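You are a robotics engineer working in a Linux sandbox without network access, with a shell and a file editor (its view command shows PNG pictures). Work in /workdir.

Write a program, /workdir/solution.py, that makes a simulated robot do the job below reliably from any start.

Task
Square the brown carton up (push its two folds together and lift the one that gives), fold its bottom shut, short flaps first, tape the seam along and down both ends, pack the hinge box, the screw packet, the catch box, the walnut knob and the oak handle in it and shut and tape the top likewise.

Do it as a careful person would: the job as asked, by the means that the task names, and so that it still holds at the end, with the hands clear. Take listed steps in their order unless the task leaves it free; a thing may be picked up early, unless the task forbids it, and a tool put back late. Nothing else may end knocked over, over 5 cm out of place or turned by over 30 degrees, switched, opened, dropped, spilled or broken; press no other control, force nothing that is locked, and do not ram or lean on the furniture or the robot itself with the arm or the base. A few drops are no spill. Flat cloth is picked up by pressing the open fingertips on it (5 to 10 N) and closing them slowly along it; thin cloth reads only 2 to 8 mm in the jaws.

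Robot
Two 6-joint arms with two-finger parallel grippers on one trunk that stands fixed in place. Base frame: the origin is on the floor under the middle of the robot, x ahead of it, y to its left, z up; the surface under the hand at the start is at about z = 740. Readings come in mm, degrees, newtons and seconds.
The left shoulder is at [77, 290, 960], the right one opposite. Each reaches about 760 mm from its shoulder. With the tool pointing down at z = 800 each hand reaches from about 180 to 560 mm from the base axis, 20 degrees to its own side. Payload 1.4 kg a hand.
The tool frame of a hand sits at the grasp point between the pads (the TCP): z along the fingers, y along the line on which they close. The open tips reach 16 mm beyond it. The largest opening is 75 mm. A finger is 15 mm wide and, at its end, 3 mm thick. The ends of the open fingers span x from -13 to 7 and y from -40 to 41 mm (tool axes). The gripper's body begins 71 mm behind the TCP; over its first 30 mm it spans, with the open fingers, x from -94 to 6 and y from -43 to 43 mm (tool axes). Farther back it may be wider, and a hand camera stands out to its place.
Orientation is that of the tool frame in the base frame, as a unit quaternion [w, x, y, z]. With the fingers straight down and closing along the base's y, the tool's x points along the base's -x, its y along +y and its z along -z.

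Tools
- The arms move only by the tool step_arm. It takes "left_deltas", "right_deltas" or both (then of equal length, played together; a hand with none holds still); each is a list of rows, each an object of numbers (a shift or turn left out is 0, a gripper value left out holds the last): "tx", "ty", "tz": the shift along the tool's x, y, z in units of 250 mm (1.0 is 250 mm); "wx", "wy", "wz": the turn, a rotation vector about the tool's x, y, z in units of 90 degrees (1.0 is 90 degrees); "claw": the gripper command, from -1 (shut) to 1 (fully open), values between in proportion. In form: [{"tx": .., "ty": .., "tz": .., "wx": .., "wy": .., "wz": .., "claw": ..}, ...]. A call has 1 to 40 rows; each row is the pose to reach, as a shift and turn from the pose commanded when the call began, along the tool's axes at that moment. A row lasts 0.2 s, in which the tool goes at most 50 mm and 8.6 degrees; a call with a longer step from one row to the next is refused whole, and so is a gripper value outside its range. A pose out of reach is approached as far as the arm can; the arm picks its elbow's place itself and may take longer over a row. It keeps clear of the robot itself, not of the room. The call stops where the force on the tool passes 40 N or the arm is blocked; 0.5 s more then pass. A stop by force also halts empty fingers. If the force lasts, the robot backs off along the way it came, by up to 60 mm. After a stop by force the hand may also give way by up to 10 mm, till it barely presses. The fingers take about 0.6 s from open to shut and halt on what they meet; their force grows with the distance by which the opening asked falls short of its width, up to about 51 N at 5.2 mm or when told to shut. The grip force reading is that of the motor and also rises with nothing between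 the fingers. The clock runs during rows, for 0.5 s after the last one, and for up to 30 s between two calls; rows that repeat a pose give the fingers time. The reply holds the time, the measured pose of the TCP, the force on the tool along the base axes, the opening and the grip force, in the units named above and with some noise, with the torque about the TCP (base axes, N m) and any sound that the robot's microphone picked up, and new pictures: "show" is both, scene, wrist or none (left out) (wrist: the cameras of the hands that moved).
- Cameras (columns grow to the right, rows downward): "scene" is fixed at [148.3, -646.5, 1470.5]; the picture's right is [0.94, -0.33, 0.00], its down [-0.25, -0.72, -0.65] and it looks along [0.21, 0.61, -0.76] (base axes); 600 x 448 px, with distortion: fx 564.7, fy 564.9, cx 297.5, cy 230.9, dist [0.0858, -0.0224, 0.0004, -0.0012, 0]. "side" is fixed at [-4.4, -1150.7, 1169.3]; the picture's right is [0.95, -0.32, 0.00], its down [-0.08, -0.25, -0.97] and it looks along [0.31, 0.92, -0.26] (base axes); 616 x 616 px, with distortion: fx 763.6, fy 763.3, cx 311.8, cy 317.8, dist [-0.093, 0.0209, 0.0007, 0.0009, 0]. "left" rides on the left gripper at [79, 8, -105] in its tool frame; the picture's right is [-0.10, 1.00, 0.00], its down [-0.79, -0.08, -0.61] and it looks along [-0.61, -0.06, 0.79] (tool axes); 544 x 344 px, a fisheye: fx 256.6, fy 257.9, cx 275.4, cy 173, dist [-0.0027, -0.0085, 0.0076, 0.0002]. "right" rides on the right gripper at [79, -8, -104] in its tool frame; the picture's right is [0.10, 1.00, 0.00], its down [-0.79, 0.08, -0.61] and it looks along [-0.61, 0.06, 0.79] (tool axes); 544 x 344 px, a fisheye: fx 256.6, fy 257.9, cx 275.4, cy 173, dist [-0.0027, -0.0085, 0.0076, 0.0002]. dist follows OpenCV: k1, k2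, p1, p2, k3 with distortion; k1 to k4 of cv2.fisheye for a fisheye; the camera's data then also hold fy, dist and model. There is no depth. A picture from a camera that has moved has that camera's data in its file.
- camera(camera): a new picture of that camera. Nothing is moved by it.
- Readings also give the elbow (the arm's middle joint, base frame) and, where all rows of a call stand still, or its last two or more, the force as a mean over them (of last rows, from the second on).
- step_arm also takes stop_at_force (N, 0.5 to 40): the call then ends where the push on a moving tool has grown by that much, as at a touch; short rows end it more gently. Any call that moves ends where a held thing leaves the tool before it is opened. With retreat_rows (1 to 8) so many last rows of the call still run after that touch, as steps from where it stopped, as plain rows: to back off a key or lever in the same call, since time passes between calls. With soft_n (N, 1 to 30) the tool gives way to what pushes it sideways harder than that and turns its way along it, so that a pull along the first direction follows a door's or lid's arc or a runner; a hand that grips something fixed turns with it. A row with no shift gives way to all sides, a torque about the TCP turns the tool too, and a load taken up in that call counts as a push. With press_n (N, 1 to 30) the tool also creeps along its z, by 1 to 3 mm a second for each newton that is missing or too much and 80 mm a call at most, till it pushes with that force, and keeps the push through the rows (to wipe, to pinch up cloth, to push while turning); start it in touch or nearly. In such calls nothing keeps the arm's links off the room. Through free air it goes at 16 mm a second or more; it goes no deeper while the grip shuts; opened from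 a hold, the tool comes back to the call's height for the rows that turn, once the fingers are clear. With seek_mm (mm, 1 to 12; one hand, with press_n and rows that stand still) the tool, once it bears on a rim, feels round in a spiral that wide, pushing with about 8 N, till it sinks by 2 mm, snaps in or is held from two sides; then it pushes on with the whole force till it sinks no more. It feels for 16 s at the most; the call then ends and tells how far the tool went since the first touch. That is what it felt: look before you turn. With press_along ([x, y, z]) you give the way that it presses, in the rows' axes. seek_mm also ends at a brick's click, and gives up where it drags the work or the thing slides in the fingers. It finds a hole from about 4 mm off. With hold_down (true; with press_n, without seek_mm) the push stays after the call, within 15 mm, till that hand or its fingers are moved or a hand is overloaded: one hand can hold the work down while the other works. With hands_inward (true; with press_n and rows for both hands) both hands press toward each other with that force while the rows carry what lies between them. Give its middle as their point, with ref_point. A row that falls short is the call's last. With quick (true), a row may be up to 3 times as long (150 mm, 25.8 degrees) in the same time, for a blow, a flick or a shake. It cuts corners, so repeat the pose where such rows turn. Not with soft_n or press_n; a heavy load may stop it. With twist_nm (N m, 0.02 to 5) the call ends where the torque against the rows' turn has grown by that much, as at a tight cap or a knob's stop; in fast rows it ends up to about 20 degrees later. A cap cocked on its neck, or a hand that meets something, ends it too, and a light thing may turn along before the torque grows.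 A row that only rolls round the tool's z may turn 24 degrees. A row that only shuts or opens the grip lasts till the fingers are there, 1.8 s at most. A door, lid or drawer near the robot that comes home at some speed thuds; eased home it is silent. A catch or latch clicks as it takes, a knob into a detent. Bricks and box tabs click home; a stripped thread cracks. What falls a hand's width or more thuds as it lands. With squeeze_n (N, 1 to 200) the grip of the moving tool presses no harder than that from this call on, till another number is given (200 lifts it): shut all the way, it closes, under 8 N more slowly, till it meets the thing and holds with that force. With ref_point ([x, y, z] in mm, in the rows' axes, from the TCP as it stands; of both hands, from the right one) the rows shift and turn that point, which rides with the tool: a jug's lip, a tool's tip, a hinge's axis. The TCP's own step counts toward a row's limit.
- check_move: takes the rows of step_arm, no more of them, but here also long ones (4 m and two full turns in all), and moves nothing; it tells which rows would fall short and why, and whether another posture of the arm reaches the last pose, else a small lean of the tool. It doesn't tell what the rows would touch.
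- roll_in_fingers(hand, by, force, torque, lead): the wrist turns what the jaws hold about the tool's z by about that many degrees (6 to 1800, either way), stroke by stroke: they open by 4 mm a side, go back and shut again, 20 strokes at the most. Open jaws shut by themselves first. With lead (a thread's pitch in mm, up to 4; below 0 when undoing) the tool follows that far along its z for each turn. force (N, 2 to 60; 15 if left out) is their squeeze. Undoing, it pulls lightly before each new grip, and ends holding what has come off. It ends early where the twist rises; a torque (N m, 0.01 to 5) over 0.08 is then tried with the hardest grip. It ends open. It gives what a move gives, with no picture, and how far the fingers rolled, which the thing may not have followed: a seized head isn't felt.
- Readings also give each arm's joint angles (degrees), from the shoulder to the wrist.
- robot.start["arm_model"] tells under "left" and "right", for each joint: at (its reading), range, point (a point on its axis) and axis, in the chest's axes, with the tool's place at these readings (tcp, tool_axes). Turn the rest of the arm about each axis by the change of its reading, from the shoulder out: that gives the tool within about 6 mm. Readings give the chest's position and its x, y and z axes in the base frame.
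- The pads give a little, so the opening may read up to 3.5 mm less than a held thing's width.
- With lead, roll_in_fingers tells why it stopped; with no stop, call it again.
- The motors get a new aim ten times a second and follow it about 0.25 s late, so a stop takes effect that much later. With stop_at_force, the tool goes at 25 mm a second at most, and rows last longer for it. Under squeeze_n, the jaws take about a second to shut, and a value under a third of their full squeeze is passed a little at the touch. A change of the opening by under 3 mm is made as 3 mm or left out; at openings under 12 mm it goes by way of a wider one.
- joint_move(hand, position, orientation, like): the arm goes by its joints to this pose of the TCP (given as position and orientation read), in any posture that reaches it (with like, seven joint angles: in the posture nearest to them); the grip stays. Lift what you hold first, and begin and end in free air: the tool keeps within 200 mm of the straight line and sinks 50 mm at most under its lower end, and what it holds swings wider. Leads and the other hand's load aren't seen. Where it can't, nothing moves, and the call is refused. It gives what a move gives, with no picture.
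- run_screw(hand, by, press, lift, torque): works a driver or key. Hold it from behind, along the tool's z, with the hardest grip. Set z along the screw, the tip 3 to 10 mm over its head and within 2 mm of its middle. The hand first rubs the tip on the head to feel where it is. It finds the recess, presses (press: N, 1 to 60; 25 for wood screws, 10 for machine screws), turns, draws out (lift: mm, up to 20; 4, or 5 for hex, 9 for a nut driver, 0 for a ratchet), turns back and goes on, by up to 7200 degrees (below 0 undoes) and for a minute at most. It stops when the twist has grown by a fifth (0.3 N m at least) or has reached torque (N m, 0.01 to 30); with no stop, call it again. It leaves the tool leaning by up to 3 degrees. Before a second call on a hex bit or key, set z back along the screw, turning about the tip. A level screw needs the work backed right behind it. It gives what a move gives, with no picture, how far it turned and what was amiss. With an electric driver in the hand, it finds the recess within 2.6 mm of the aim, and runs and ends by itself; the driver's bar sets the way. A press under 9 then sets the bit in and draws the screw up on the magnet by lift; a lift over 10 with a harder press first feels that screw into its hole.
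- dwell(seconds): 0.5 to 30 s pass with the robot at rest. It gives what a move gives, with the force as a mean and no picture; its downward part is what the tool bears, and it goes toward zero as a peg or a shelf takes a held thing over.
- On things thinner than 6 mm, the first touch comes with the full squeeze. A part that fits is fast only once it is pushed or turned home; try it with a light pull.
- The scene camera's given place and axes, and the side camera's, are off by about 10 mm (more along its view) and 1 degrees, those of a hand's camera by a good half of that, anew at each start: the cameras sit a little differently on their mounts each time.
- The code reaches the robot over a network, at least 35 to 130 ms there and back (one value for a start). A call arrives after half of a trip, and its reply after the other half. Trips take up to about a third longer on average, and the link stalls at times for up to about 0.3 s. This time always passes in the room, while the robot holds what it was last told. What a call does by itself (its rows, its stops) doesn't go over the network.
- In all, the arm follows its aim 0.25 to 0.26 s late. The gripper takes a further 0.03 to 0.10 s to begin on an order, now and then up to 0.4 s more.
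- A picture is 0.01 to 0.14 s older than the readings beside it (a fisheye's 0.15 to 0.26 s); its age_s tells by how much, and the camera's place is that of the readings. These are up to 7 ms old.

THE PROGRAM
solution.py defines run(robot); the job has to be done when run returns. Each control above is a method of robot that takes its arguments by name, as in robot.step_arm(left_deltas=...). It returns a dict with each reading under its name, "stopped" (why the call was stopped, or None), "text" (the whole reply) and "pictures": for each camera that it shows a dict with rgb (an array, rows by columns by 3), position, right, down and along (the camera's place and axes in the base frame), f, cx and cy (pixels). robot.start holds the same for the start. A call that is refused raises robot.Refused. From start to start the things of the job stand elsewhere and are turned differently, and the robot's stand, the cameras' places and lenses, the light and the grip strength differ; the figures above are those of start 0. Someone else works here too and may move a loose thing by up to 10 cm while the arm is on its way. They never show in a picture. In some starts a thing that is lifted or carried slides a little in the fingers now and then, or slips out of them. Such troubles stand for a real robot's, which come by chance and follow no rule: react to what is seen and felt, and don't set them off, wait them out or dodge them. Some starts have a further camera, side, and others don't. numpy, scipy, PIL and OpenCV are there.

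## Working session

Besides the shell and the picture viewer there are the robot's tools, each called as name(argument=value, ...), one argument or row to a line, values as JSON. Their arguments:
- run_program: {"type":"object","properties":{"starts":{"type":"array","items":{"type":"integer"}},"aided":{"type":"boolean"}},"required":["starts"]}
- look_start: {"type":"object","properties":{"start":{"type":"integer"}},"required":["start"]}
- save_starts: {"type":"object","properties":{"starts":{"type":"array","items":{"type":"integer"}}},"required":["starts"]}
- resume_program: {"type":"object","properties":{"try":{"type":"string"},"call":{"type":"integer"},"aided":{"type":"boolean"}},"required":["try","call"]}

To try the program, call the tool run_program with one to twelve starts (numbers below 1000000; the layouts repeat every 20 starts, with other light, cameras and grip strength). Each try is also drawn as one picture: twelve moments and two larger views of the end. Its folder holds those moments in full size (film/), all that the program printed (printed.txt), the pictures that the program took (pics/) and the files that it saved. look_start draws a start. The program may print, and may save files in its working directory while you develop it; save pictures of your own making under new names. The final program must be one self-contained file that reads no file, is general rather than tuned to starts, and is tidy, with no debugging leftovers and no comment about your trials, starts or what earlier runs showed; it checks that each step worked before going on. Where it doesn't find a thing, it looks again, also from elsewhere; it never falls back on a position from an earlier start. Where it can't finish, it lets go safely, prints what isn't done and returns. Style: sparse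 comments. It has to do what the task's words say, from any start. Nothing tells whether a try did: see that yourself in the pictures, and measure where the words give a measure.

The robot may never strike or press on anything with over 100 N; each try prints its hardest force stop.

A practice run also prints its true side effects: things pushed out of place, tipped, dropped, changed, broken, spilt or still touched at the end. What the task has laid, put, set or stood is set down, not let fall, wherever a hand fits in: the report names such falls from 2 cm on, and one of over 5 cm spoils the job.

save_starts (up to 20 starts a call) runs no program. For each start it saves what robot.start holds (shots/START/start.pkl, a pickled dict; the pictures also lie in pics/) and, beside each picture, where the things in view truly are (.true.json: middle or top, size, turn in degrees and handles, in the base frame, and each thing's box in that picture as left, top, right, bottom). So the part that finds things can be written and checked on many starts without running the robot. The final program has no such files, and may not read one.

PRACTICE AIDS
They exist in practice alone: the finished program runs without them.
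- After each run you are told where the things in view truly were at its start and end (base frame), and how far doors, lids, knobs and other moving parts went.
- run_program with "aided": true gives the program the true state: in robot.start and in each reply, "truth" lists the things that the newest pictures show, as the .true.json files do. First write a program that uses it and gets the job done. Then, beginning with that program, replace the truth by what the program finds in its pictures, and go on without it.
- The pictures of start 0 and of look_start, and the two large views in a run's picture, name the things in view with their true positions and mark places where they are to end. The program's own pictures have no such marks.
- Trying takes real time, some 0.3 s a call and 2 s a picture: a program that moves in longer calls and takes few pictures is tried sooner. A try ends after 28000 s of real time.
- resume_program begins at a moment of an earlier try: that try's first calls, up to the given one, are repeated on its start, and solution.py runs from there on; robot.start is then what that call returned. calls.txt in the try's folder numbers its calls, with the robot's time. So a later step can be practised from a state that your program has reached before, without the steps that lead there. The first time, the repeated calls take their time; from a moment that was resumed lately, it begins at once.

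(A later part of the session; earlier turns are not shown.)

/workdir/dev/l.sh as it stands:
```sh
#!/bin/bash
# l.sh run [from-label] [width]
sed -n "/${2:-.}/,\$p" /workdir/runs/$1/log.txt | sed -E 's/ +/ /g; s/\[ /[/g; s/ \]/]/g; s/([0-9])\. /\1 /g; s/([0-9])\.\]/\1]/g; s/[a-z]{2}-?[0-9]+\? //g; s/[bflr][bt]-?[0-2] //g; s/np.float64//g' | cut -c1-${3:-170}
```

```bash
cd /workdir && cat src/60_survey.py
```

```text
# ---------------------------------------------------------------- finding things

def around(view, faces):
    return cv2.dilate(silhouette(view.lens, view.pose, faces), np.ones((5, 5), np.uint8)) > 0


def cues_of(views, kind, ignoring=()):
    cues = [view.cue(kind) for view in views]
    for view, cue in zip(views, cues):
        for faces in ignoring:
            cue[around(view, faces)] = np.nan
    return cues


def refine(shape, state, spread, views, cues):
    state = search(shape, state, views, cues, 12, 3, range(-9, 10, 3), 8)[0]
    return fit(shape, state, spread, views, cues, (6, 4, 3, 3))


def find_wall(views, carton, placard, nearest=520):
    """A point of the wall along the table's left end and the table's direction, from the light strip round its top."""
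    grid = np.stack(np.meshgrid(np.arange(0, 1000, 4.0), np.arange(-800, 800, 4.0), [TABLE]), -1)[:, :, 0]
    cues = cues_of(views, "card", [flat_shape(carton), placard_shape(placard)])
    layers = np.array([sample(cue, project(view.lens, view.pose, grid), np.nan) for view, cue in zip(views, cues)])
    seen = np.isfinite(layers)
    ridges = [cv2.morphologyEx(np.nan_to_num(layer, nan=1), cv2.MORPH_TOPHAT, np.ones((7, 7))) for layer in layers]
    ridge = (ridges * seen).sum(axis=0) / np.maximum(seen.sum(axis=0), 2)
    middle = placed(carton, 65 * X)
    spots, weights = grid[ridge > 0.05] - middle, np.minimum(ridge[ridge > 0.05], 0.25)

    def strongest(direction, least, most):
        votes, bins = np.histogram(spots @ direction, np.arange(least - 20, most, 4), weights=weights)
        votes = np.convolve(votes, [-1, -1, -1, 0, 2, 2, 2, 0, -1, -1, -1], "valid")
        return votes.max(), bins[votes.argmax() + 5] + 7

    yaw = max(placard[2] + np.arange(-11, 11, 0.5), key=lambda yaw: strongest(-heading(yaw)[1], 90, 450)[0]
              + strongest(-heading(yaw)[0], nearest, 850)[0])
    votes, distance = strongest(-heading(yaw)[0], nearest, 850)
    return np.r_[(middle - heading(yaw)[0] * (distance if votes > 35 else nearest))[:2], yaw]


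def match_gun(views, near, span, rolls):
    """The gun's likeliest state, how much of its blue outline agrees, and how well its tape stands out."""
    blue, orange, matches = cues_of(views, "blue"), cues_of(views, "orange"), [(0, None, 0, 0)]
    for roll in rolls:
        for turns in np.array_split(range(0, 360, 8), 2 if roll else 1):
            state, contrast = search(gun_shape, np.r_[near[:2], 0, roll], views, blue, span, 8, turns)
            if contrast > 0.35:
                state[:3], agreement = refine(lambda place: gun_shape([*place, roll]), state[:3], (20, 20, 10), views, blue)
                tape = search(roll_shape, state, views, orange, 6, 6)[1]
                matches.append((agreement + tape, state, agreement, tape))
    LOG("gun", *[f"{a.round()} {b:.2f} {c:.2f}" for _, a, b, c in sorted(matches[1:], key=lambda m: -m[0])[:2]], WHERE("blue tape gun"))
    return max(matches, key=lambda match: match[0])[1:]


class Survey:
    """Finds the things on the table and keeps the rig's obstacles up to date."""

    def __init__(self, rig):
        self.rig = rig
        self.camera = {hand: rig.look(hand, rig.robot.start["pictures"][hand]).place for hand in HANDS}
        self.flat = self.placard = self.wall = self.gun = self.form = self.box = self.lost = None
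        self.fittings, self.last_seen = {}, {}

    @property
    def carton(self):
        return self.form.shape(self.box) if self.form else flat_shape(self.flat)

    def outlooks(self, hand, target, ranges, ahead, room=25):
        """Postures from which the hand's camera looks down on a target, `ahead` mm beyond the fingertips."""
        rig, found, camera = self.rig, [], self.camera[hand]
        solids, other, az = rig.obstacles(), rig.other_arm(hand), azimuth(target - SHOULDER[hand])
        sight = (vec(ahead, 0, TIP) - camera) / norm(vec(ahead, 0, TIP) - camera)
        for distance, swing, tilt, roll in itertools.product(ranges, range(-100, 101, 25), (-30, -15, 0, 15, 35, 55),
                                                             (-90, -45, 0, 45, 90)):
            R = lean(az + swing, tilt, roll)
            q = rig.posture(hand, Aim(target, R, 75, at=camera + distance * sight))
            if (R @ sight)[2] < -0.5 and joint_margin(q) > 9 and rig.clearance(hand, q, 75, solids, other=other) > room:
                found.append((q, R @ sight))
        return found

    def visit(self, hand, q):
        self.rig.travel(**{hand: self.rig.aim_at(hand, q, 75)})
        return self.rig.look(hand)

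    def overlook(self, hand, target, count=1, ranges=(300, 380), way=-Z):
        """Pictures of a target from a near outlook along a way, then from others with a different line of sight."""
        options, views, sights = self.outlooks(hand, target, ranges, 40), [], []
        for _ in range(count if options else 0):
            here = self.rig.joints[hand]
            q, sight = min(options, key=lambda option: norm((option[0] - here) * vec(1, 1, 1, 0.7, 0.7, 0.5))
                           - 400 * option[1] @ way - 300 * min([0.45] + [norm(option[1] - old) for old in sights]))
            sights.append(sight)
            views.append(self.visit(hand, q))
        return views

    def park(self, hand):
        q = vec(-10, -8, 108, 70, 0, 0) if hand == "left" else vec(-60, -8, 108, 70, 0, 0)
        self.rig.travel(**{hand: self.rig.aim_at(hand, q, 75)})

    def calibrate(self):
        """Find the flat carton, and from its outline in many postures the errors of the arms and cameras."""
        rig = self.rig
        rig.calibration.values[:] = 0
        views = [rig.look(name) for name in ("scene", "right", "left")]
        cues = cues_of(views, "card")
        guess, contrast = search(flat_shape, (380, -120, -90), views[:2], cues[:2], 300, 20, range(-90, 90, 8))
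        if contrast < 0.3:
            raise Failed("the flat carton was not found")
        starts = [search(flat_shape, guess, [view], [cue], 70, 7, range(-12, 13, 3), 8)[0]
                  for view, cue in zip(views, cues)]
        self.flat = fit(flat_shape, guess, (50, 50, 20), views, cues, (12, 12, 10, 8, 6, 4, 3), 24, starts, True)[0]
        self.map_room(views)
        for hand, idle in (HANDS, HANDS[::-1]):
            self.park(idle)
            views += [rig.look(idle), rig.look("scene")]
            middle = placed(self.flat, 65 * X)
            visited = [views[0].joints[hand]]
            for ahead, count in ((0, 3), (45, 5)):
                options = [q for q, _ in self.outlooks(hand, middle, (260, 340), ahead, 45)]
                tour = []
                for _ in range(count):
                    tour.append(max(options, key=lambda q: min(norm((q - old) * vec(2, 1, 1, 1, 1, 0.6))
                                                               for old in visited + tour)))
                visited += tour
                views += [self.visit(hand, q) for q in sorted(tour, key=lambda q: q[5] if ahead else -q[5])]
            rig.calibration.mount[hand] = find_mount([view for view in views if view.name == hand])
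        for view in views:
            view.mask_robot()
        self.flat, agreement = fit(flat_shape, self.flat, (50, 50, 20), views, cues_of(views, "card"),
                                   (24, 20, 16, 12, 9, 6, 4, 3, 3), 24, calibrate=True)
        LOG("calibrated", self.flat, agreement, rig.calibration.values[[3, 4, 5, 15, 16, 17]], TRUE())
        rig.last = dict.fromkeys(HANDS)
        if agreement < 0.72:
            raise Failed("the pictures of the flat carton do not agree")
        self.map_room(views)

    def map_room(self, views):
        cues = cues_of(views, "white", [self.carton])
        guess = np.r_[placed(self.flat, vec(65, 230, 0))[:2], self.flat[2]]
        placard = search(placard_shape, guess, views[:7], cues[:7], 210, 14, range(-40, 41, 4), 10)[0]
        self.placard = fit(placard_shape, placard, (20, 20, 5), views, cues, count=24)[0]
        self.wall = find_wall(views, self.flat, self.placard)
        LOG("room", self.placard, self.wall)
        self.rig.room.update(placard=[solid(self.placard, -212, 212, 0, 150, -20, 284, -20)],
                             wall=[solid(self.wall, -500, 0, -900, 900, 0, 900)],
                             carton=[bounds(self.flat, self.carton)])

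    def card_cues(self, views):
        """The carton's colour where the bare table lies behind it."""
        others = [fitting.shape(state) for fitting, state in self.fittings.items()]
        if "gun" in self.rig.room:
            others.append(on_gun(self.gun, np.vstack([drum(30, 12, 56, 0, 58), block(30, 154, -63, 0, 0, 58)])))
        cues = cues_of(views, "card", [placard_shape(self.placard), *others])
        left_end = (placed(self.wall, 25 * X) - placed(self.placard, 0 * Z)) @ heading(self.wall[2])[0]
        top = np.array([[[x, y, 0], [x + 100, y, 0], [x + 100, y + 100, 0], [x, y + 100, 0]]
                        for x in left_end + np.arange(0, 1100, 100) for y in range(-490, 100, 100)])
        for view, cue in zip(views, cues):
            cue[silhouette(view.lens, view.pose, placed([*self.placard[:2], self.wall[2]], top)) == 0] = np.nan
        return cues

    def all_views(self, target, count=1):
        views = [view for hand in HANDS[::-1] for view in self.overlook(hand, target, count, (330, 400))]
        return views + [self.rig.look("scene")]

    def find_flat(self, views=None):
        for count in (1, 2):
            views = views or self.all_views(placed(self.flat, 65 * X), count)
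            cues = self.card_cues(views)
            state = search(flat_shape, self.flat, views, cues, 130, 10, range(-40, 41, 4), 8)[0]
            state, agreement = refine(flat_shape, state, (20, 20, 10), views, cues)
            LOG("flat", state, agreement, TRUE())
            if agreement > 0.65:
                self.flat, self.form = state, None
                self.rig.room["carton"] = [bounds(state, self.carton)]
                return state
            views = None
        raise Failed("the flat carton was not found")

    def expect(self, form, state, margin=25):
        self.form, self.box = form, np.array(state, float)
        self.rig.room["carton"] = [bounds(self.box, self.carton, margin)]

    def match_box(self, form, guess, views, turns=32, span=130):
        """A flap taken to be folded is raised again where card is seen in its place."""
        cues = self.card_cues(views)

        def fitted(state, reaches):
            return fit(form.shape, state, np.r_[20, 20, 10, 8, np.where(state[4:] < 80, 12, 0.1)], views, cues, reaches, 16)

        state = search(form.shape, guess, views, cues, span, 10, range(-turns, turns + 1, 4), 6)[0]
        state = fitted(state, (16, 14, 12, 9, 6, 4))[0]
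        for angle, flap in itertools.product((0, 25, 50), range(4, 8)):
            if state[flap] > angle + 20 and (flap % 2 == 0 or min(state[4::2]) < 33):
                raised = np.where(np.arange(8) == flap, angle, state)
                values = np.concatenate([cue[silhouette(view.lens, view.pose, form.shape(raised)) > around(view, form.shape(state))]
                                         for view, cue in zip(views, cues)])
                if (values > 0.5).sum() > 2 * (values < 0.5).sum() + 60:
                    state = raised
        return fitted(state, (9, 6, 4, 3, 3))

    def identify(self):
        """Which of the ways in question the carton rests in, after a mishap. None stands for flat."""
        guesses = [(form, guess) for form, guess in self.lost.items() if form]
        if SLEEVE in self.lost and INVERTED not in self.lost:
            guesses += [(SLEEVE, np.r_[self.lost[SLEEVE][:3], skew, np.zeros(4)]) for skew in range(-75, 0, 17)]
        views = guesses and self.all_views(placed(np.mean([guess for _, guess in guesses], axis=0), 90 * Z), 2)
        matches = [(None, None, 0.55)]
        for span in (130, 280):
            matches += [(form, *self.match_box(form, guess, views, 88, span)) for form, guess in guesses]
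            form, state, agreement = max(matches, key=lambda match: match[2])
            if agreement > 0.7:
                break
        LOG("identify", *[(*form, state.round(), round(float(agreement), 2)) for form, state, agreement in matches[1:]], BOX(), TRUE())
        if form and state[3] > -81:
            self.expect(form, state, 4)
        elif form or None in self.lost:
            self.find_flat()
        else:
            raise Failed("the carton was not found")
        self.lost = None

    def confirm_carton(self):
        """With the hands about to touch it: is it still where it was seen?"""
        shape, state = (self.form.shape, self.box) if self.form else (flat_shape, self.flat)
        views = [self.rig.look(name) for name in (*HANDS, "scene")]
        cues = self.card_cues(views)
        here, anywhere = (search(shape, state, views, cues, span, 10, range(-turns, turns + 1, 6))[1]
                          for span, turns in ((10, 6), (110, 30)))
        LOG("still there", here, anywhere)
        if anywhere > max(here + 0.2, 0.35):
            raise Failed("the carton has been moved")

    def tape_seen(self, box):
        """Whether a strip warmer than the card covers the seam and, if in sight, the far end; and the near end."""
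        stations = vec(-126, -111, -75, -38, 0, 38, 75, 115)
        along, across = np.meshgrid(stations, (-12, 12, -44, 44), indexing="ij")
        spots = placed(box, np.stack([np.clip(along, -96, 96), across, box.rim - np.maximum(abs(along) - 96, 0)], -1))
        normals = np.where(abs(stations[:, None]) > 96, np.sign(stations[:, None]) * box.way(1, 0, 0), Z)
        warmer = np.full(len(stations), np.nan)
        for count in (1, 2):
            for hand, side in SIDE.items():
                for view in self.overlook(hand, box.at(-95 * side, 0, -20), count, (220, 280), box.way(side, 0, -0.45)):
                    warmth = np.where(view.clear, cv2.blur(view.tones[..., 0] - view.tones[..., 2], (3, 3)), np.nan)
                    values = sample(warmth, project(view.lens, view.pose, spots), np.nan)
                    sights = view.pose[0] - spots[:, 0]
                    facing = (sights * normals).sum(axis=1) > 0.3 * norm(sights)
                    step = values[:, :2].min(axis=1) - np.fmin(values[:, 2], values[:, 3])
                    warmer = np.fmax(warmer, np.where(facing, step, np.nan))
            LOG("tape", 100 * warmer)
            taped = warmer > 0.12
            seen = taped[2:-1].sum() >= 4 and (taped[-1] or np.isnan(warmer[-1])), taped[:2].all()
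            if all(seen):
                break
        return seen

    def find_box(self, form=None, guess=None):
        """Look at the squared carton from above with all cameras."""
        if form:
            self.expect(form, guess)
        views = []
        for count in (1, 2):
            views += self.all_views(placed(self.box, 90 * Z), count)
            state, agreement = self.match_box(self.form, self.box, views)
            LOG("box", state, agreement, BOX(), TRUE())
            if agreement > 0.68 - 0.07 * count:
                self.expect(self.form, state, 4)
                return
        raise Failed("the carton does not rest as it should")

    def find_gun(self):
        """Look for the tape gun to the right of the carton, or where it lay before, whichever way up."""
        right, back = heading(self.wall[2])
        first, rolls = (placed(self.flat, 65 * X) + 350 * right, [0]) if self.gun is None else (placed(self.gun, 0 * Z), GUN_RESTS)
        for shift in (0 * Z, -120 * back, 150 * back, 150 * right, -200 * right):
            target = first + shift
            for count in (1, 2, 2):
                state, agreement, tape = match_gun(self.overlook("right", target, count), target, 200, rolls)
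                if count > 1 and agreement > 0.5 and (tape > 0.2 or state[3] == 0):
                    self.note_gun(state)
                    return
                if agreement < 0.35:
                    break
                target = placed(state, -60 * X)
        raise Failed("the tape gun was not found")

    def note_gun(self, state):
        self.gun, self.rig.room["gun"] = state, gun_solids(state)

    def find_fittings(self):
        """Look for all the fittings; they lie together to the left of the carton."""
        right, back = heading(self.wall[2])
        target = placed(self.flat, 65 * X) + 70 * back
        target += right * ((placed(self.wall, 240 * X) - target) @ right)
        for shift in (0 * Z, -50 * back, 110 * back, 130 * right):
            views = self.overlook("left", target + shift, 1, (360, 440))
            for fitting in sorted(FITTINGS, key=lambda fitting: fitting.cue == "orange"):
                if fitting not in self.fittings:
                    self.match_fitting([fitting], views, target, 260, 0.75)
            if self.fittings:
                target = placed(np.median(list(self.fittings.values()), axis=0), 0 * Z)
            self.fittings = {fitting: state for fitting, state in self.fittings.items() if norm(state[:2] - target[:2]) < 220}
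            if len(self.fittings) == len(FITTINGS):
                break
        self.last_seen = {fitting.name: target for fitting in FITTINGS}
        self.rig.room["board"] = [solid(state, -62, 62, -62, 62, 0, 8) for state in self.fittings.values()]

    def find_again(self, fitting):
        """Look round where a fitting was last; gives it as it now rests, or None."""
        for spot in self.last_seen[fitting.name] + 90 * np.array([0 * Z, Y, X, -X, -Y]):
            views = self.overlook("left", spot, 2)
            if found := self.match_fitting(fitting.rests, views, spot, 180, 0.5 if fitting.cue == "walnut" else 0.65):
                return found
        return None

    def confirm_fitting(self, fitting, state):
        """Its place as seen from just above, where it lies in the hand's shadow."""
        views = [self.rig.look("left")]
        cues = [cv2.morphologyEx(views[0].cue(fitting.cue, shaded=True), cv2.MORPH_CLOSE, np.ones((5, 5)))]
        state, contrast = search(fitting.shape, state, views, cues, 18, 3, range(-12, 13, 4))
        state, agreement = refine(fitting.shape, state, (10, 10, 10, 2), views, cues)
        LOG("close", state, contrast, agreement, WHERE(fitting.name))
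        if min(contrast, agreement - 0.1) < (0.35 if fitting.cue == "walnut" else 0.5):
            raise Failed(f"the {fitting.name} is not under the hand")
        self.last_seen[fitting.name] = placed(state, 0 * Z)
        return state

    def match_fitting(self, rests, views, near, span, least):
        """Note and give the way of resting that suits the pictures best, if enough of its outline agrees."""
        known = [other.shape(state) for other, state in self.fittings.items()
                 if {other.cue, rests[0].cue} == {"orange", "oak"}]
        matches = [(least, None, None)]
        for fitting in rests:
            cues = cues_of(views, fitting.cue, [self.carton, placard_shape(self.placard), *known])
            for _ in range(3):
                state, contrast = search(fitting.shape, np.r_[near[:2], 0, 7], views, cues, span, 6, fitting.turns)
                if contrast < 0.35:
                    break
                state, agreement = refine(fitting.shape, state, (10, 10, 10, 2 * len(views)), views, cues)
                LOG(fitting.name, state, contrast, agreement, WHERE(fitting.name))
                matches.append((agreement, fitting, state))
                if agreement > 0.75:
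                    break
                for view, cue in zip(views, cues):
                    cue[around(view, fitting.shape(state))] = np.nan
        _, fitting, state = max(matches, key=lambda match: match[0])
        if fitting:
            self.fittings[fitting], self.rig.room[fitting.name] = state, [bounds(state, fitting.shape(state))]
        return fitting
```

```bash
cd /workdir && cat src/30_view.py | sed -n 60,187p; cat src/40_fit.py; cat dev/off.py; ls runs/088_start70/pics | grep -E "^(255|295|335|375)"
```

```text
class Calibration:
    """Errors of both arms (joint zeros, place, camera mount) and of the fixed camera, with their certainty."""

    ARM_SPREAD = [0.5, 0.5, 0.5, 2.5, 2.5, 1.5, 5, 5, 5, 0.4, 0.4, 0.4]
    PART = {"left": slice(0, 12), "right": slice(12, 24), "scene": slice(24, 30)}

    def __init__(self):
        self.spread = np.r_[self.ARM_SPREAD, self.ARM_SPREAD, 8, 8, 15, 0.8, 0.8, 0.8]
        self.values = np.zeros(30)
        self.mount = {hand: np.zeros(3) for hand in HANDS}

    def arm(self, hand, change=0):
        """Joint offsets and base shift; the readings are nearly right in place at the home pose."""
        x = self.values[self.PART[hand]] + change
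        return x[:6], x[6:9] - home_error(hand, *x[:6])

    def camera(self, view, change=0, slack=0):
        x = self.values[self.PART[view.name]] + change
        if view.name == "scene":
            return view.place + view.axes @ x[:3], view.axes @ turn_by(x[3:])
        offsets, shift = self.arm(view.name, change)
        p, R = forward(view.name, view.joints[view.name] + offsets + view.slack + slack)
        tilt = R @ turn_by(x[9:])
        return p + shift + TIP * R[:, 2] + tilt @ (view.place + self.mount[view.name] - TIP * Z), tilt @ view.axes


FINGER_HULL = np.array([[5, 0, 16], [-3, 0, 16], [5, 3, 16], [7, 0, -71], [7, 22, -50], [7, 22, -71], [-94, 0, -65]])
PLATFORM_TOP = np.array([[[160, -480, 860], [160, 480, 860], [-60, 480, 860], [-60, -480, 860]]], float)


class View:
    """A picture with the arms' state when it was taken. A hand camera's place is kept in tool axes."""

    def __init__(self, name, lens, joints, openings, calibration):
        self.name, self.lens, self.openings, self.calibration = name, lens, openings, calibration
        self.joints = {hand: q + sag(hand, q) for hand, q in joints.items()}
        self.place = np.array(lens["position"], float)
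        self.axes = Rotation.from_matrix(np.transpose([lens["right"], lens["down"], lens["along"]])).as_matrix()
        self.slack = np.zeros(6)
        if name in HANDS:
            p, R = forward(name, joints[name])
            self.place, self.axes = R.T @ (self.place - p), R.T @ self.axes
        self.mask_robot()
        self.tones, self.headroom = self.even_out()

    @property
    def pose(self):
        return self.calibration.camera(self)

    def mask_robot(self):
        pose, lens = self.pose, self.lens
        hidden = silhouette(lens, pose, PLATFORM_TOP)
        for hand in HANDS:
            offsets, shift = self.calibration.arm(hand)
            centres = balls(hand, self.joints[hand] + offsets, self.openings[hand]) + shift
            sizes = 1.15 * lens["f"] * (BALL_RADII + 6) / np.maximum(norm(centres - pose[0]), 40)
            first = -len(ARM_RADII) if hand == self.name else 0
            for (u, v), size in zip(project(lens, pose, centres)[first:], sizes[first:]):
                cv2.circle(hidden, (int(u), int(v)), int(size), 1, -1)
        if self.name in HANDS:
            mount = self.calibration.mount[self.name]
            rows, columns = np.indices(hidden.shape)
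            own = np.uint8((rows > lens["cy"] + 0.36 * lens["f"])
                           | (np.hypot(columns - lens["cx"], rows - lens["cy"]) > 1.08 * lens["f"]))
            for side in (1, -1):
                finger = (FINGER_HULL + self.openings[self.name] / 2 * Y) * (1, side, 1)
                pixels = project(lens, (self.place + mount, self.axes), finger)
                cv2.fillConvexPoly(own, cv2.convexHull(np.int32(pixels)), 1)
            hidden |= cv2.dilate(own, np.ones((11, 11) if mount.any() else (35, 35), np.uint8))
        self.clear = 1 - hidden

    def even_out(self):
        """Log colours relative to the bare table, freed of vignetting, and the room left up to white."""
        rgb = cv2.GaussianBlur(np.float32(self.lens["rgb"]), (0, 0), 0.7) + 8
        rows, columns = np.indices(rgb.shape[:2], np.float32)
        r2 = ((columns - self.lens["cx"]) ** 2 + (rows - self.lens["cy"]) ** 2) / self.lens["f"] ** 2
        tones = np.log(rgb)
        if self.name in HANDS:
            inner, outer = (np.percentile(tones[ring, 0], 99.5) for ring in (r2 < 0.3, abs(r2 - 0.9) < 0.15))
            tones += np.float32(np.clip((inner - outer) / 0.7, 0, 0.3)) * r2[..., None]
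        spots = np.stack(np.meshgrid(np.arange(230, 600, 12.0), np.arange(-600, 350, 12.0), [TABLE]), -1).reshape(-1, 3)
        pixels = project(self.lens, self.pose, spots)
        colours = sample(tones, pixels)[sample(np.float32(self.clear), pixels) > 0.99]
        grey = np.log(vec(108, 105, 103))
        if len(colours) > 20:
            warmth = colours[:, 0] - colours[:, 2] + (colours[:, 1] > np.log(228))
            grey = np.median(colours[warmth <= np.percentile(warmth, 40)], axis=0)
        return tones - np.float32(grey), np.clip(np.log(255) - grey[0], 0.28, 1)

    def cue(self, kind, shaded=False):
        """How much each pixel looks like a kind of surface, up to 1; NaN where the robot is in the way."""
        r, g, b = np.moveaxis(self.tones, -1, 0)
        warm, light = (r - b) / (0.2 + 0.5 * self.headroom), r / self.headroom
        value = {"card": lambda: 0.8 * (np.maximum(warm, 0) + np.clip(light, -0.3, 1)),
                 "blue": lambda: -1.2 * warm,
                 "white": lambda: 1.3 * np.minimum(r, b) / self.headroom - np.maximum(warm - 0.25, 0),
                 "orange": lambda: np.minimum(1.2 * warm + 0.5 * np.minimum(light, 3 * warm), 1.5 + 4 * r),
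                 "oak": lambda: warm - 0.25 if shaded else self.cue("orange"),
                 "walnut": lambda: np.minimum((r - g) / 0.22, 1.3 - 3 * light)}[kind]()
        lowest = -4 if shaded and kind == "white" else 0
        return np.where(self.clear, np.clip(value, lowest, 1), np.nan).astype(np.float32)


def find_mount(views):
    """How far a hand's camera sits off its given place, from the fingertips: they stay dark in all its pictures."""
    view = views[0]
    nominal = (view.place, view.axes)
    tips = np.array([[5, side * (view.openings[view.name] / 2 + 1.8), TIP] for side in (-1, 1)])
    level = np.max([np.float32(other.lens["rgb"]) @ np.float32([1.5, 0, -1]) for other in views], axis=0)
    rows, columns = np.mgrid[-8:15, -14:15]
    wedge = np.clip(np.min([rows + 0.7, 2 + 0.27 * rows - columns, 1.7 + 0.66 * rows + columns], axis=0), 0, 1)
    seen = []
    for (u, v), template in zip(np.int32(project(view.lens, nominal, tips)) - 50, (wedge, wedge[:, ::-1])):
        patch = level[v:v + 100, u:u + 100]
        patch = np.log(np.clip(patch, 40, np.percentile(patch, 60)))
        match = cv2.resize(cv2.matchTemplate(patch, np.float32(-template), cv2.TM_CCOEFF_NORMED), None, None, 3, 3,
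                           cv2.INTER_CUBIC)
        _, likeness, _, corner = cv2.minMaxLoc(match)
        if likeness < 0.7:
            raise Failed("the fingertips were not found in the hand camera")
        seen.append((vec(*corner) - 1) / 3 + (u + 14, v + 8.5))
    shift = np.zeros(3)
    for _ in range(3):
        miss, slope = slopes(lambda d: (project(view.lens, nominal, tips - shift - d) - seen).ravel(), 3)
        shift -= np.linalg.solve(slope.T @ slope + np.eye(3) / 25, slope.T @ miss + shift / 25)
    return shift


# ---------------------------------------------------------------- fitting shapes to outlines

SLACK_SPREAD = vec(0.12, 0.05, 0.05, 0.25, 0.25, 0.5)
BLOOM = 0.3


def outline(view, pose, faces, count, margin=0):
    """Which rim points of the faces lie on their common outline, with pixels and outward normals."""
    points = rim_points(faces, count)[:, :, 1:]
    sides = (np.roll(faces, -1, 1) - faces)[:, :, None]
    pixels = project(view.lens, pose, points).reshape(-1, 2)
    along = project(view.lens, pose, points + 0.01 * sides).reshape(-1, 2) - pixels
    normals = along[:, ::-1] * (1, -1) / (norm(along)[:, None] + 1e-9)
    mask = np.float32(silhouette(view.lens, pose, faces, margin))
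    step = sample(mask, pixels + margin - 2.2 * normals, np.nan) - sample(mask, pixels + margin + 2.2 * normals, np.nan)
    index = np.flatnonzero(abs(step) > 0.8)
    return index, pixels[index], (normals * np.sign(step)[:, None])[index]


def rim_of(faces, count):
    return rim_points(faces, count)[:, :, 1:].reshape(-1, 3)


def search(shape, state, views, cues, span, step, turns=(0,), count=5):
    """The shift and turn of a shape (x, y, yaw, ...) that best sets it off from its background, and that contrast."""
    line = np.arange(-(span // step), span // step + 1) * step
    shifts = np.stack(np.meshgrid(line, line, [0.0]), -1).reshape(-1, 1, 3)
    trials = np.array(state, float) + np.outer(turns, np.arange(len(state)) == 2)
    totals, seen = np.zeros((2, len(trials), len(shifts)))
    poses = [view.pose for view in views]
    for number, faces in enumerate(map(shape, trials)):
        for view, pose, cue in zip(views, poses, cues):
            index, pixels, normals = outline(view, pose, faces, count, 150)
            if len(index) < 4:
                continue
            points = rim_of(faces, count)[index]
            out = rays(view.lens, pose, pixels + normals) - rays(view.lens, pose, pixels)
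            out *= max(step, 3) / norm(out)[:, None]
            inner, outer = (sample(cue, project(view.lens, pose, points + side * out + shifts), np.nan)
                            for side in (-1, 1))
            totals[number] += np.nansum(np.clip(inner - outer, -1, 1), axis=1)
            seen[number] += np.isfinite(inner - outer).sum(axis=1)
    scores = totals / np.maximum(seen, max(0.8 * seen.max(), 4 * count))
    number, shift = np.unravel_index(scores.argmax(), scores.shape)
    trials[number, :2] += shifts[shift, 0, :2]
    return trials[number], scores.max()


def edges(view, cue, faces, count, reach):
    """Where the cue drops across the outline: rim point numbers, pixels, normals, and how many were looked for."""
    index, pixels, normals = outline(view, view.pose, faces, count)
    if not len(index):
        return index, pixels, normals, 0
    steps = np.arange(-reach - 1.5, reach + 1.6, 0.5)
    profile = sample(cue, pixels[:, None] + steps[:, None] * normals[:, None], np.nan)
    steps = steps[3:-3]
    drop = profile[:, :-6] - profile[:, 6:]
    visible = np.isfinite(drop[:, abs(steps) <= 3]).all(axis=1)
    drop = np.nan_to_num(drop) * (1 - 0.3 * (steps / reach) ** 2)
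    peak = drop.max(axis=1, keepdims=True)
    weight = np.maximum(drop - 0.6 * peak, 0) * (abs(steps - steps[drop.argmax(axis=1)][:, None]) < 2.6) + 1e-9
    found = pixels + normals * (weight @ steps / weight.sum(axis=1) - BLOOM)[:, None]
    good = visible & (peak[:, 0] > 0.18)
    return index[good], found[good], normals[good], visible.sum()


def slopes(function, size, step=0.02):
    value = function(np.zeros(size))
    return value, np.array([(function(step * unit) - value) / step for unit in np.eye(size)]).T


def fit(shape, state, spread, views, cues, reaches=(8, 6, 4, 3, 3), count=12, starts=None, calibrate=False):
    """Least squares of a shape's state on its outlines; gives it with the share of the outline that agrees."""
    prior, state = np.array(state, float), np.array(state, float)
    calibration, size = views[0].calibration, len(prior)
    spreads = np.r_[spread, calibration.spread, np.tile(SLACK_SPREAD, len(views))]
    for view in views:
        view.slack = np.zeros(6)
    for reach in reaches:
        offset = np.r_[state - prior, calibration.values * calibrate, np.ravel([view.slack for view in views])]
        normal, gradient = np.diag(spreads ** -2.0), offset / spreads ** 2
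        agreeing = wanted = 0
        for number, (view, cue) in enumerate(zip(views, cues)):
            index, found, normals, visible = edges(view, cue, shape(starts[number] if starts else state), count, reach)
            wanted += visible
            if len(index) < 4:
                continue
            pose, points = view.pose, rim_of(shape(state), count)[index]

            def misses(pose, points):
                return ((project(view.lens, pose, points) - found) * normals).sum(axis=1)

            jacobian = np.zeros((len(index), len(spreads)))
            miss, jacobian[:, :size] = slopes(lambda d: misses(pose, rim_of(shape(state + d), count)[index]), size)
            if calibrate:
                part = jacobian[:, size:][:, calibration.PART[view.name]]
                part[:] = slopes(lambda d: misses(calibration.camera(view, d), points), part.shape[1])[1]
            if view.name in HANDS:
                part = jacobian[:, size + len(calibration.values) + 6 * number:][:, :6]
                part[:] = slopes(lambda d: misses(calibration.camera(view, slack=d), points), 6)[1]
            weight = 3 / count / (1 + (miss / (60 if starts else reach / 3)) ** 2)
            normal += jacobian.T @ (jacobian * weight[:, None])
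            gradient += jacobian.T @ (weight * miss)
            agreeing += (abs(miss) < 2).sum()
        change = -np.linalg.solve(normal, gradient)
        state += change[:size]
        calibration.values += change[size:][:len(calibration.values)]
        for view, slack in zip(views, change[-6 * len(views):].reshape(-1, 6)):
            view.slack = view.slack + slack
        starts = None
    return state, agreeing / max(wanted, 2 * count)
import sys; sys.path.insert(0,'/workdir/dev')
import mk,pickle,json,time; from sol import *
np.set_printoptions(precision=1,suppress=True,linewidth=200)
def tool(r,h): w=r[h+'_orientation']; return vec(*r[h+'_position']),Rotation.from_quat([*w[1:],w[0]]).as_matrix()
def mkview(name,c,r,cal): return View(name,c,{h:inverse(h,*tool(r,h)) for h in HANDS},{h:r[h+'_opening'] for h in HANDS},cal)
def start(i):
    s=pickle.load(open(f'/workdir/shots/{i}/start.pkl','rb'))
    T={t['name']:t for j in (i%20,i%20+20) for c in('scene','left','right','side') for t in json.load(open(f'/workdir/shots/{j}/pics/000_{c}.true.json'))['things']}
    return s,T
def draw(v,faces,col=(0,255,0),im=None):
    im=v.lens['rgb'][...,::-1].copy() if im is None else im
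    for o in project(v.lens,v.pose,rim_points(faces,6)).reshape(len(faces),-1,2):
        o=o[o[:,0]>-1e3]
        if len(o)>1: cv2.polylines(im,[np.int32(o*8)],True,col,1,cv2.LINE_AA,3)
    return im
def mont(ims,cols,size=(408,258),labels=None):
    ims=[cv2.resize(np.uint8(np.nan_to_num(i,nan=.25)*255)[...,None].repeat(3,2) if i.ndim==2 else i,size,interpolation=cv2.INTER_AREA) for i in ims]
    for i,l in zip(ims,labels or []): cv2.putText(i,str(l),(3,16),0,.5,(0,255,255),2)
    while len(ims)%cols: ims.append(ims[0]*0)
    cv2.imwrite('/workdir/v/m.png',np.vstack([np.hstack(ims[i:i+cols]) for i in range(0,len(ims),cols)]))
def survey(run):
    V,values,mount,flat,T=pickle.load(open(f'/workdir/runs/{run}/survey.pkl','rb'))
    cal=Calibration(); cal.values=values; cal.mount=mount
    return [View(*v,cal) for v in V],cal,flat,T
import glob,sol
def LOG(*a): print(*[f'{x:.2f}' if isinstance(x,(float,np.floating)) else x for x in a])
sol.LOG=sol.PEEK=LOG; sol.TAPE=sol.ITEMS=sol.TRUE=sol.BOX=sol.WHERE=lambda *a:""
def view(run,n,cal=None):
    name,L,j,o,values,mount,T,fresh=pickle.load(open(glob.glob(f'/workdir/runs/{run}/views/{n:03d}_*.pkl')[0],'rb'))
    L['rgb']=cv2.imdecode(L['jpg'],1)
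    if cal is None: cal=Calibration(); cal.values=values; cal.mount=mount
    v=View(name,L,j,o,cal); v.T=T; v.fresh=fresh; v.q=j; v.n=n; return v
def numbers(run): return sorted({int(f.split('/')[-1][:3]) for f in glob.glob(f'/workdir/runs/{run}/views/*.pkl')})
import io,re,os
class _UP(pickle.Unpickler):
    def persistent_load(s,k): return getattr(sol,k,None)
def jobat(run,n): return _UP(open(f'/workdir/runs/{run}/state/{n}.pkl','rb')).load()[0]
def steps(run): return [(int(m[1]),m[2]) for m in re.finditer(r'^(\d+) ## (.*) \d+$',open(f'/workdir/runs/{run}/log.txt').read(),re.M)]
def boxes(run): return [(int(m[1]),vec(*map(float,m[2].split())),m[3]) for m in re.finditer(r'^(\d+) box \[(.*?)\](.*)',open(f'/workdir/runs/{run}/log.txt').read(),re.M)]
def ortho(v,x0=100,x1=750,y0=-900,y1=-200,s=2,im=None):
    g=np.stack(np.meshgrid(np.arange(x1,x0,-s),np.arange(y1,y0,-s),[740.],indexing='ij'),-1)[:,:,0]
    o=sample(v.lens['rgb'][...,::-1].copy() if im is None else im,project(v.lens,v.pose,g))
    if im is None: o[(x1%100)//s::100//s,::4]=(0,255,0); o[::4,(y1%100)//s::100//s]=(0,255,0)
    return o
```

```bash
cd /workdir && dev/l.sh 088_start72 2>/dev/null | tail -50 | cut -c1-260; grep -h "close \[" runs/088_start6[123]/printed.txt | cut -c1-140
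```

```text
358 gun | [457, -121, 975] 97 t83?
360 gun [477 -755 101 -90] 0.58 0.01 | [457, -121, 975] 97 t83?
364 gun [407 -860 184 90] 0.32 0.21 [493 -970 274 -90] 0.46 -0.00 | [457, -121, 975] 97 t83?
366 gun [349 -896 6 -90] 0.93 0.05 [347 -877 365 -90] 0.90 0.05 | [457, -121, 975] 97 t83?
370 gun [413 -980 276 -90] 0.53 0.02 [246 -870 181 -90] 0.46 0.07 | [457, -121, 975] 97 t83?
374 gun [543 -1043 362 90] 0.55 0.13 [407 -1002 273 -180] 0.41 0.14 | [457, -121, 975] 97 t83?
376 gun | [457, -121, 975] 97 t83?
376 FAILED tape the bottom the tape gun was not found [('tape', 1856), ('take_gun', 1707), ('find_gun', 1146)]
377 failed [[0.0, 0.5, -1.2], [-0.03, -0.04, -0.04], [1.5, 0.1, 1.4], [-0.02, 0.05, 0.01]] | C[345, -132, 854] y-40 t90 bb54 fb54 lb99 rb101 lw88 rw88 
377 ## find the carton again 1958
388 identify (162, False, array([385., -82., -40., -2., 51., 90., 47., 90]), 0.71) | [389.5 -82] -40.6 | C[345, -132, 854] y-40 t90 bb54 fb54 lb99 rb101 lw88 rw88 
388 room to work 10.16
388 ## tape the bottom 1991
390 gun | [457, -121, 975] 97 t83?
392 gun [415 -769 102 -90] 0.51 0.11 | [457, -121, 975] 97 t83?
396 gun [477 -973 288 -180] 0.44 0.12 [336 -855 178 -90] 0.38 0.18 | [457, -121, 975] 97 t83?
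400 gun [491 -1049 99 -180] 0.40 0.04 [517 -1025 4 -90] 0.39 0.04 | [457, -121, 975] 97 t83?
402 gun [187 -535 18 -180] 0.47 0.03 [189 -595 314 -180] 0.30 -0.01 | [457, -121, 975] 97 t83?
406 gun | [457, -121, 975] 97 t83?
408 gun [477 -756 101 -90] 0.58 0.02 | [457, -121, 975] 97 t83?
412 gun [407 -860 184 90] 0.31 0.21 [508 -968 274 -90] 0.47 0.00 | [457, -121, 975] 97 t83?
414 gun [349 -898 5 -90] 0.95 0.04 [347 -877 366 -90] 0.90 0.05 | [457, -121, 975] 97 t83?
418 gun [410 -981 275 -90] 0.52 0.03 [354 -992 272 90] 0.51 0.02 | [457, -121, 975] 97 t83?
422 gun [483 -1133 96 0] 0.48 0.05 [532 -1025 5 -90] 0.45 0.06 | [457, -121, 975] 97 t83?
424 gun | [457, -121, 975] 97 t83?
424 FAILED tape the bottom the tape gun was not found [('tape', 1856), ('take_gun', 1707), ('find_gun', 1146)]
425 failed [[1.1, -0.5, 0.7], [0.02, -0.02, 0.05], [1.5, -1.3, 0.1], [-0.02, 0.0, 0.02]] | C[345, -132, 854] y-40 t90 bb54 fb54 lb99 rb101 lw88 rw88 
425 ## find the carton again 2207
436 identify (162, False, array([385., -82., -40., -2., 51., 90., 47., 90]), 0.7) | [389.5 -82] -40.6 | C[345, -132, 854] y-40 t90 bb54 fb54 lb99 rb101 lw88 rw88 
436 room to work 10.11
436 ## tape the bottom 2231
438 gun | [457, -121, 975] 97 t83?
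440 gun [412 -769 104 -90] 0.49 0.08 | [457, -121, 975] 97 t83?
444 gun [344 -869 184 90] 0.46 0.27 [477 -972 289 -180] 0.46 0.12 | [457, -121, 975] 97 t83?
448 gun [467 -973 289 -180] 0.45 0.09 [451 -982 274 90] 0.36 0.04 | [457, -121, 975] 97 t83?
450 gun [189 -536 17 -180] 0.42 0.03 [190 -595 314 -180] 0.30 -0.01 | [457, -121, 975] 97 t83?
454 gun | [457, -121, 975] 97 t83?
456 gun [478 -755 101 -90] 0.59 0.01 | [457, -121, 975] 97 t83?
460 gun [408 -860 183 90] 0.32 0.22 [494 -969 274 -90] 0.46 -0.00 | [457, -121, 975] 97 t83?
462 gun [346 -878 365 -90] 0.90 0.05 [391 -805 109 90] 0.50 0.07 | [457, -121, 975] 97 t83?
466 gun [398 -981 273 -90] 0.55 0.03 [251 -817 97 90] 0.44 0.05 | [457, -121, 975] 97 t83?
470 gun [531 -1058 3 -90] 0.39 0.19 [480 -1116 97 0] 0.52 0.06 | [457, -121, 975] 97 t83?
472 gun | [457, -121, 975] 97 t83?
472 FAILED tape the bottom the tape gun was not found [('tape', 1856), ('take_gun', 1707), ('find_gun', 1146)]
473 failed [[-0.6, 0.9, -0.6], [0.01, 0.02, -0.02], [1.1, -0.9, 0.4], [-0.01, 0.01, 0.04]] | C[345, -132, 854] y-40 t90 bb54 fb54 lb99 rb101 lw88 rw88 
473 ## find the carton again 2446
484 identify (162, False, array([385., -82., -40., -2., 51., 90., 47., 90]), 0.71) | [389.5 -82] -40.6 | C[345, -132, 854] y-40 t90 bb54 fb54 lb99 rb101 lw88 rw88 
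484 room to work 9.40
484 FAILED END could not tape the bottom [('work', 2059)]
485 failed [[0.9, -1.2, 1.4], [0.0, -0.01, 0.04], [1.0, 0.8, 0.1], [-0.01, -0.02, 0.03]] | C[345, -132, 854] y-40 t90 bb54 fb54 lb99 rb101 lw88 rw88 
```

```bash
cd /workdir && awk '$1>=140 && $1<=250' runs/088_start72/log.txt | cut -c1-250 | head -90; grep -h "close \[" runs/088_start6[123]/log.txt | cut -c1-140; ls runs/088_start70/views | grep -E "^(255|295|335|375)"
```

```text
144 box [381.9 -87.4 -42.8  -5.   50.9  90.   48.1  90. ] 0.88 | [384.5 -87. ] -44.8 | C[335, -132, 854] y-45 t90 bb53 fb53 lb99 rb101 bt1? ft0 lt1? rt0 lw87 rw87 
144 room to work 16.75
144 ## tape the bottom 633
146 gun [ 286. -565.  198.    0.] 0.67 0.00 | [450, -476, 769] 18 t0
148 gun held 21.70 [-1.2  0.   3.1]
153 still there 0.78 0.75
158 press [-27.8  -1.    3.9] [ 0.1  0.2 19.2] [128.   -0.9 -46.6] [ 6.  -1.6 -5.6] 88 | C[328, -126, 854] y-43 t90 bb91 fb91 lb100 rb101 bt1? ft0? lt1 rt0? lw90 rw90 
162 press [-27.9  -1.    3.9] [ 0.9  0.3 19.2] [ 99.5  -4.2 -47.5] [ 7.3 -0.8 -4.2] 88 | C[306, -109, 854] y-43 t90 bb91 fb91 lb100 rb101 bt0 ft0? lt1? rt0? lw90 rw90 
166 press [-27.8  -0.9   4. ] [-0.2  0.5 19. ] [ 66.7 -10.5 -49.5] [ 7.7  0.8 -4.7] 82 | C[283, -92, 854] y-43 t90 bb91 fb91 lb100 rb101 bt0? ft0? lt1? rt1 lw90 rw90 
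167 FAILED tape the bottom the tape's end did not stick [('tape', 1859), ('start_tape', 1809)]
168 failed [[-1.0, -0.9, 18.9], [0.09, -0.27, 0.01], [3.0, -0.9, -5.9], [-0.47, -0.4, -0.15]] | C[283, -92, 854] y-43 t90 bb91 fb91 lb100 rb101 bt0? ft0? lt1? rt5 lw90 rw90 
168 ## find the carton again 746
174 gun laid [ 2.1 -0.6  7.2]
175   > heard: thud
187 identify (162, False, array([310., -27., -43.,   4.,  52.,  90.,  44.,  90.]), 0.66) (162, False, array([310., -27., -43.,   4.,  52.,  90.,  44.,  90.]), 0.66) | [313.  -28.5] -41.0 | C[271, -80, 854] y-41 t90 bb54 fb54 lb99 rb101 bt0? ft0 lt1? 
187 room to work -42.83
187 workplace Box(x=390, y=-80, yaw=-44, rim=162) 22.39
187 ## make room at the bottom 834
187 workplace Box(x=390, y=-80, yaw=-44, rim=162) 22.39
187 bear ((60, -15), 10) ((60, 0), 10)
192 still there 0.52 0.38
207 box [386.4 -82.  -38.6  -3.3  50.4  90.   47.2  90. ] 0.75 | [389.5 -82. ] -40.6 | C[345, -132, 854] y-40 t90 bb54 fb54 lb99 rb101 bt0? ft0 lt1? rt2 lw88 rw88 
207 room to work 6.01
207 ## tape the bottom 914
209 gun | [457, -121, 975] 97 t83?
211 gun [ 415. -769.  102.  -90.] 0.45 0.11 | [457, -121, 975] 97 t83?
215 gun [ 337. -855.  178.  -90.] 0.40 0.17 [ 477. -973.  288. -180.] 0.45 0.12 | [457, -121, 975] 97 t83?
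219 gun [ 468. -973.  289. -180.] 0.44 0.10 [ 404. -985.  269.   90.] 0.48 0.00 | [457, -121, 975] 97 t83?
221 gun [  14. -628.  200. -180.] 0.53 0.00 [ 189. -535.   16. -180.] 0.41 0.02 | [457, -121, 975] 97 t83?
225 gun | [457, -121, 975] 97 t83?
227 gun [ 477. -754.  101.  -90.] 0.58 0.02 | [457, -121, 975] 97 t83?
231 gun [ 493. -970.  273.  -90.] 0.47 0.00 [ 416. -803.  111.   90.] 0.37 0.03 | [457, -121, 975] 97 t83?
236 gun [ 482. -976.  306. -180.] 0.27 0.06 | [457, -121, 975] 97 t83?
238 gun [ 354. -865.  185. -180.] 0.60 0.16 [ 392. -797.  112. -180.] 0.54 0.01 | [457, -121, 975] 97 t83?
242 gun [ 467. -978.  281. -180.] 0.46 0.06 [  483. -1044.   100.    90.] 0.45 0.01 | [457, -121, 975] 97 t83?
246 gun [  517. -1027.     5.   -90.] 0.42 0.06 [  492. -1054.    99.  -180.] 0.36 0.05 | [457, -121, 975] 97 t83?
248 gun | [457, -121, 975] 97 t83?
248 FAILED tape the bottom the tape gun was not found [('tape', 1856), ('take_gun', 1707), ('find_gun', 1146)]
249 failed [[0.9, -0.2, 1.0], [-0.04, 0.0, 0.01], [1.5, -0.8, 0.8], [0.0, 0.0, 0.03]] | C[345, -132, 854] y-40 t90 bb54 fb54 lb99 rb101 bt0? ft0 lt1 rt2? lw88 rw88 
249 ## find the carton again 1176
235 close [577.8 156.2 125.9   6. ] 0.04 0.26 | [555, 191, 761] -51 t0
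255 close [554.3 188.7 128.8   5.5] 0.92 0.93 | [555, 191, 761] -51 t0
276 close [546.4 110.9 139.9   7. ] 1.00 1.00 | [549, 113, 763] -40 t0
299 close [477.2 185.3 132.9   4.2] 0.96 1.00 | [477, 187, 759] -47 t0
319 close [540.3 261.4  -2.3   2.7] 0.61 0.65 | [535, 262, 765] -135 t0
338 close [440.  291.1  51.    6.1] 0.96 0.89 | [441, 288, 760] -129 t0
267 close [451.7 306.2 163.7   7.3] 0.42 0.40 | [443, 331, 761] 74 t0
288 close [440.4 334.9  73.8   3.5] 0.98 1.00 | [443, 331, 761] 74 t0
319 close [533.  320.1  84.1   4.2] 0.78 0.86 | [536, 320, 763] 85 t0
342 close [514.2 221.3  77.9   2.7] 0.87 0.93 | [516, 219, 759] 78 t0
362 close [420.  221.   10.3   3.7] 0.66 0.66 | [421, 223, 765] -10 t0
381 close [451.7 127.7 175.2   4.5] 0.97 1.00 | [454, 131, 760] -4 t0
284 close [413.5 313.9  47.9  10.8] 0.96 1.00 | [420, 314, 761] 48 t0
305 close [459.  278.1  54.2  10.1] 0.08 0.22 | [451, 289, 763] 59 t0
325 close [444.7 285.6  58.6  11.6] 0.99 1.00 | [451, 289, 763] 59 t0
348 close [433.1 181.   52.2   7.9] 0.94 0.96 | [436, 181, 759] 52 t0
369 close [349.8 221.7  -7.7   7.2] 0.71 0.66 | [353, 226, 765] -36 t0
388 close [338.2 125.5 149.8   7.5] 0.93 0.86 | [342, 129, 760] -30 t0
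255_left.pkl
295_left.pkl
335_left.pkl
375_left.pkl
```

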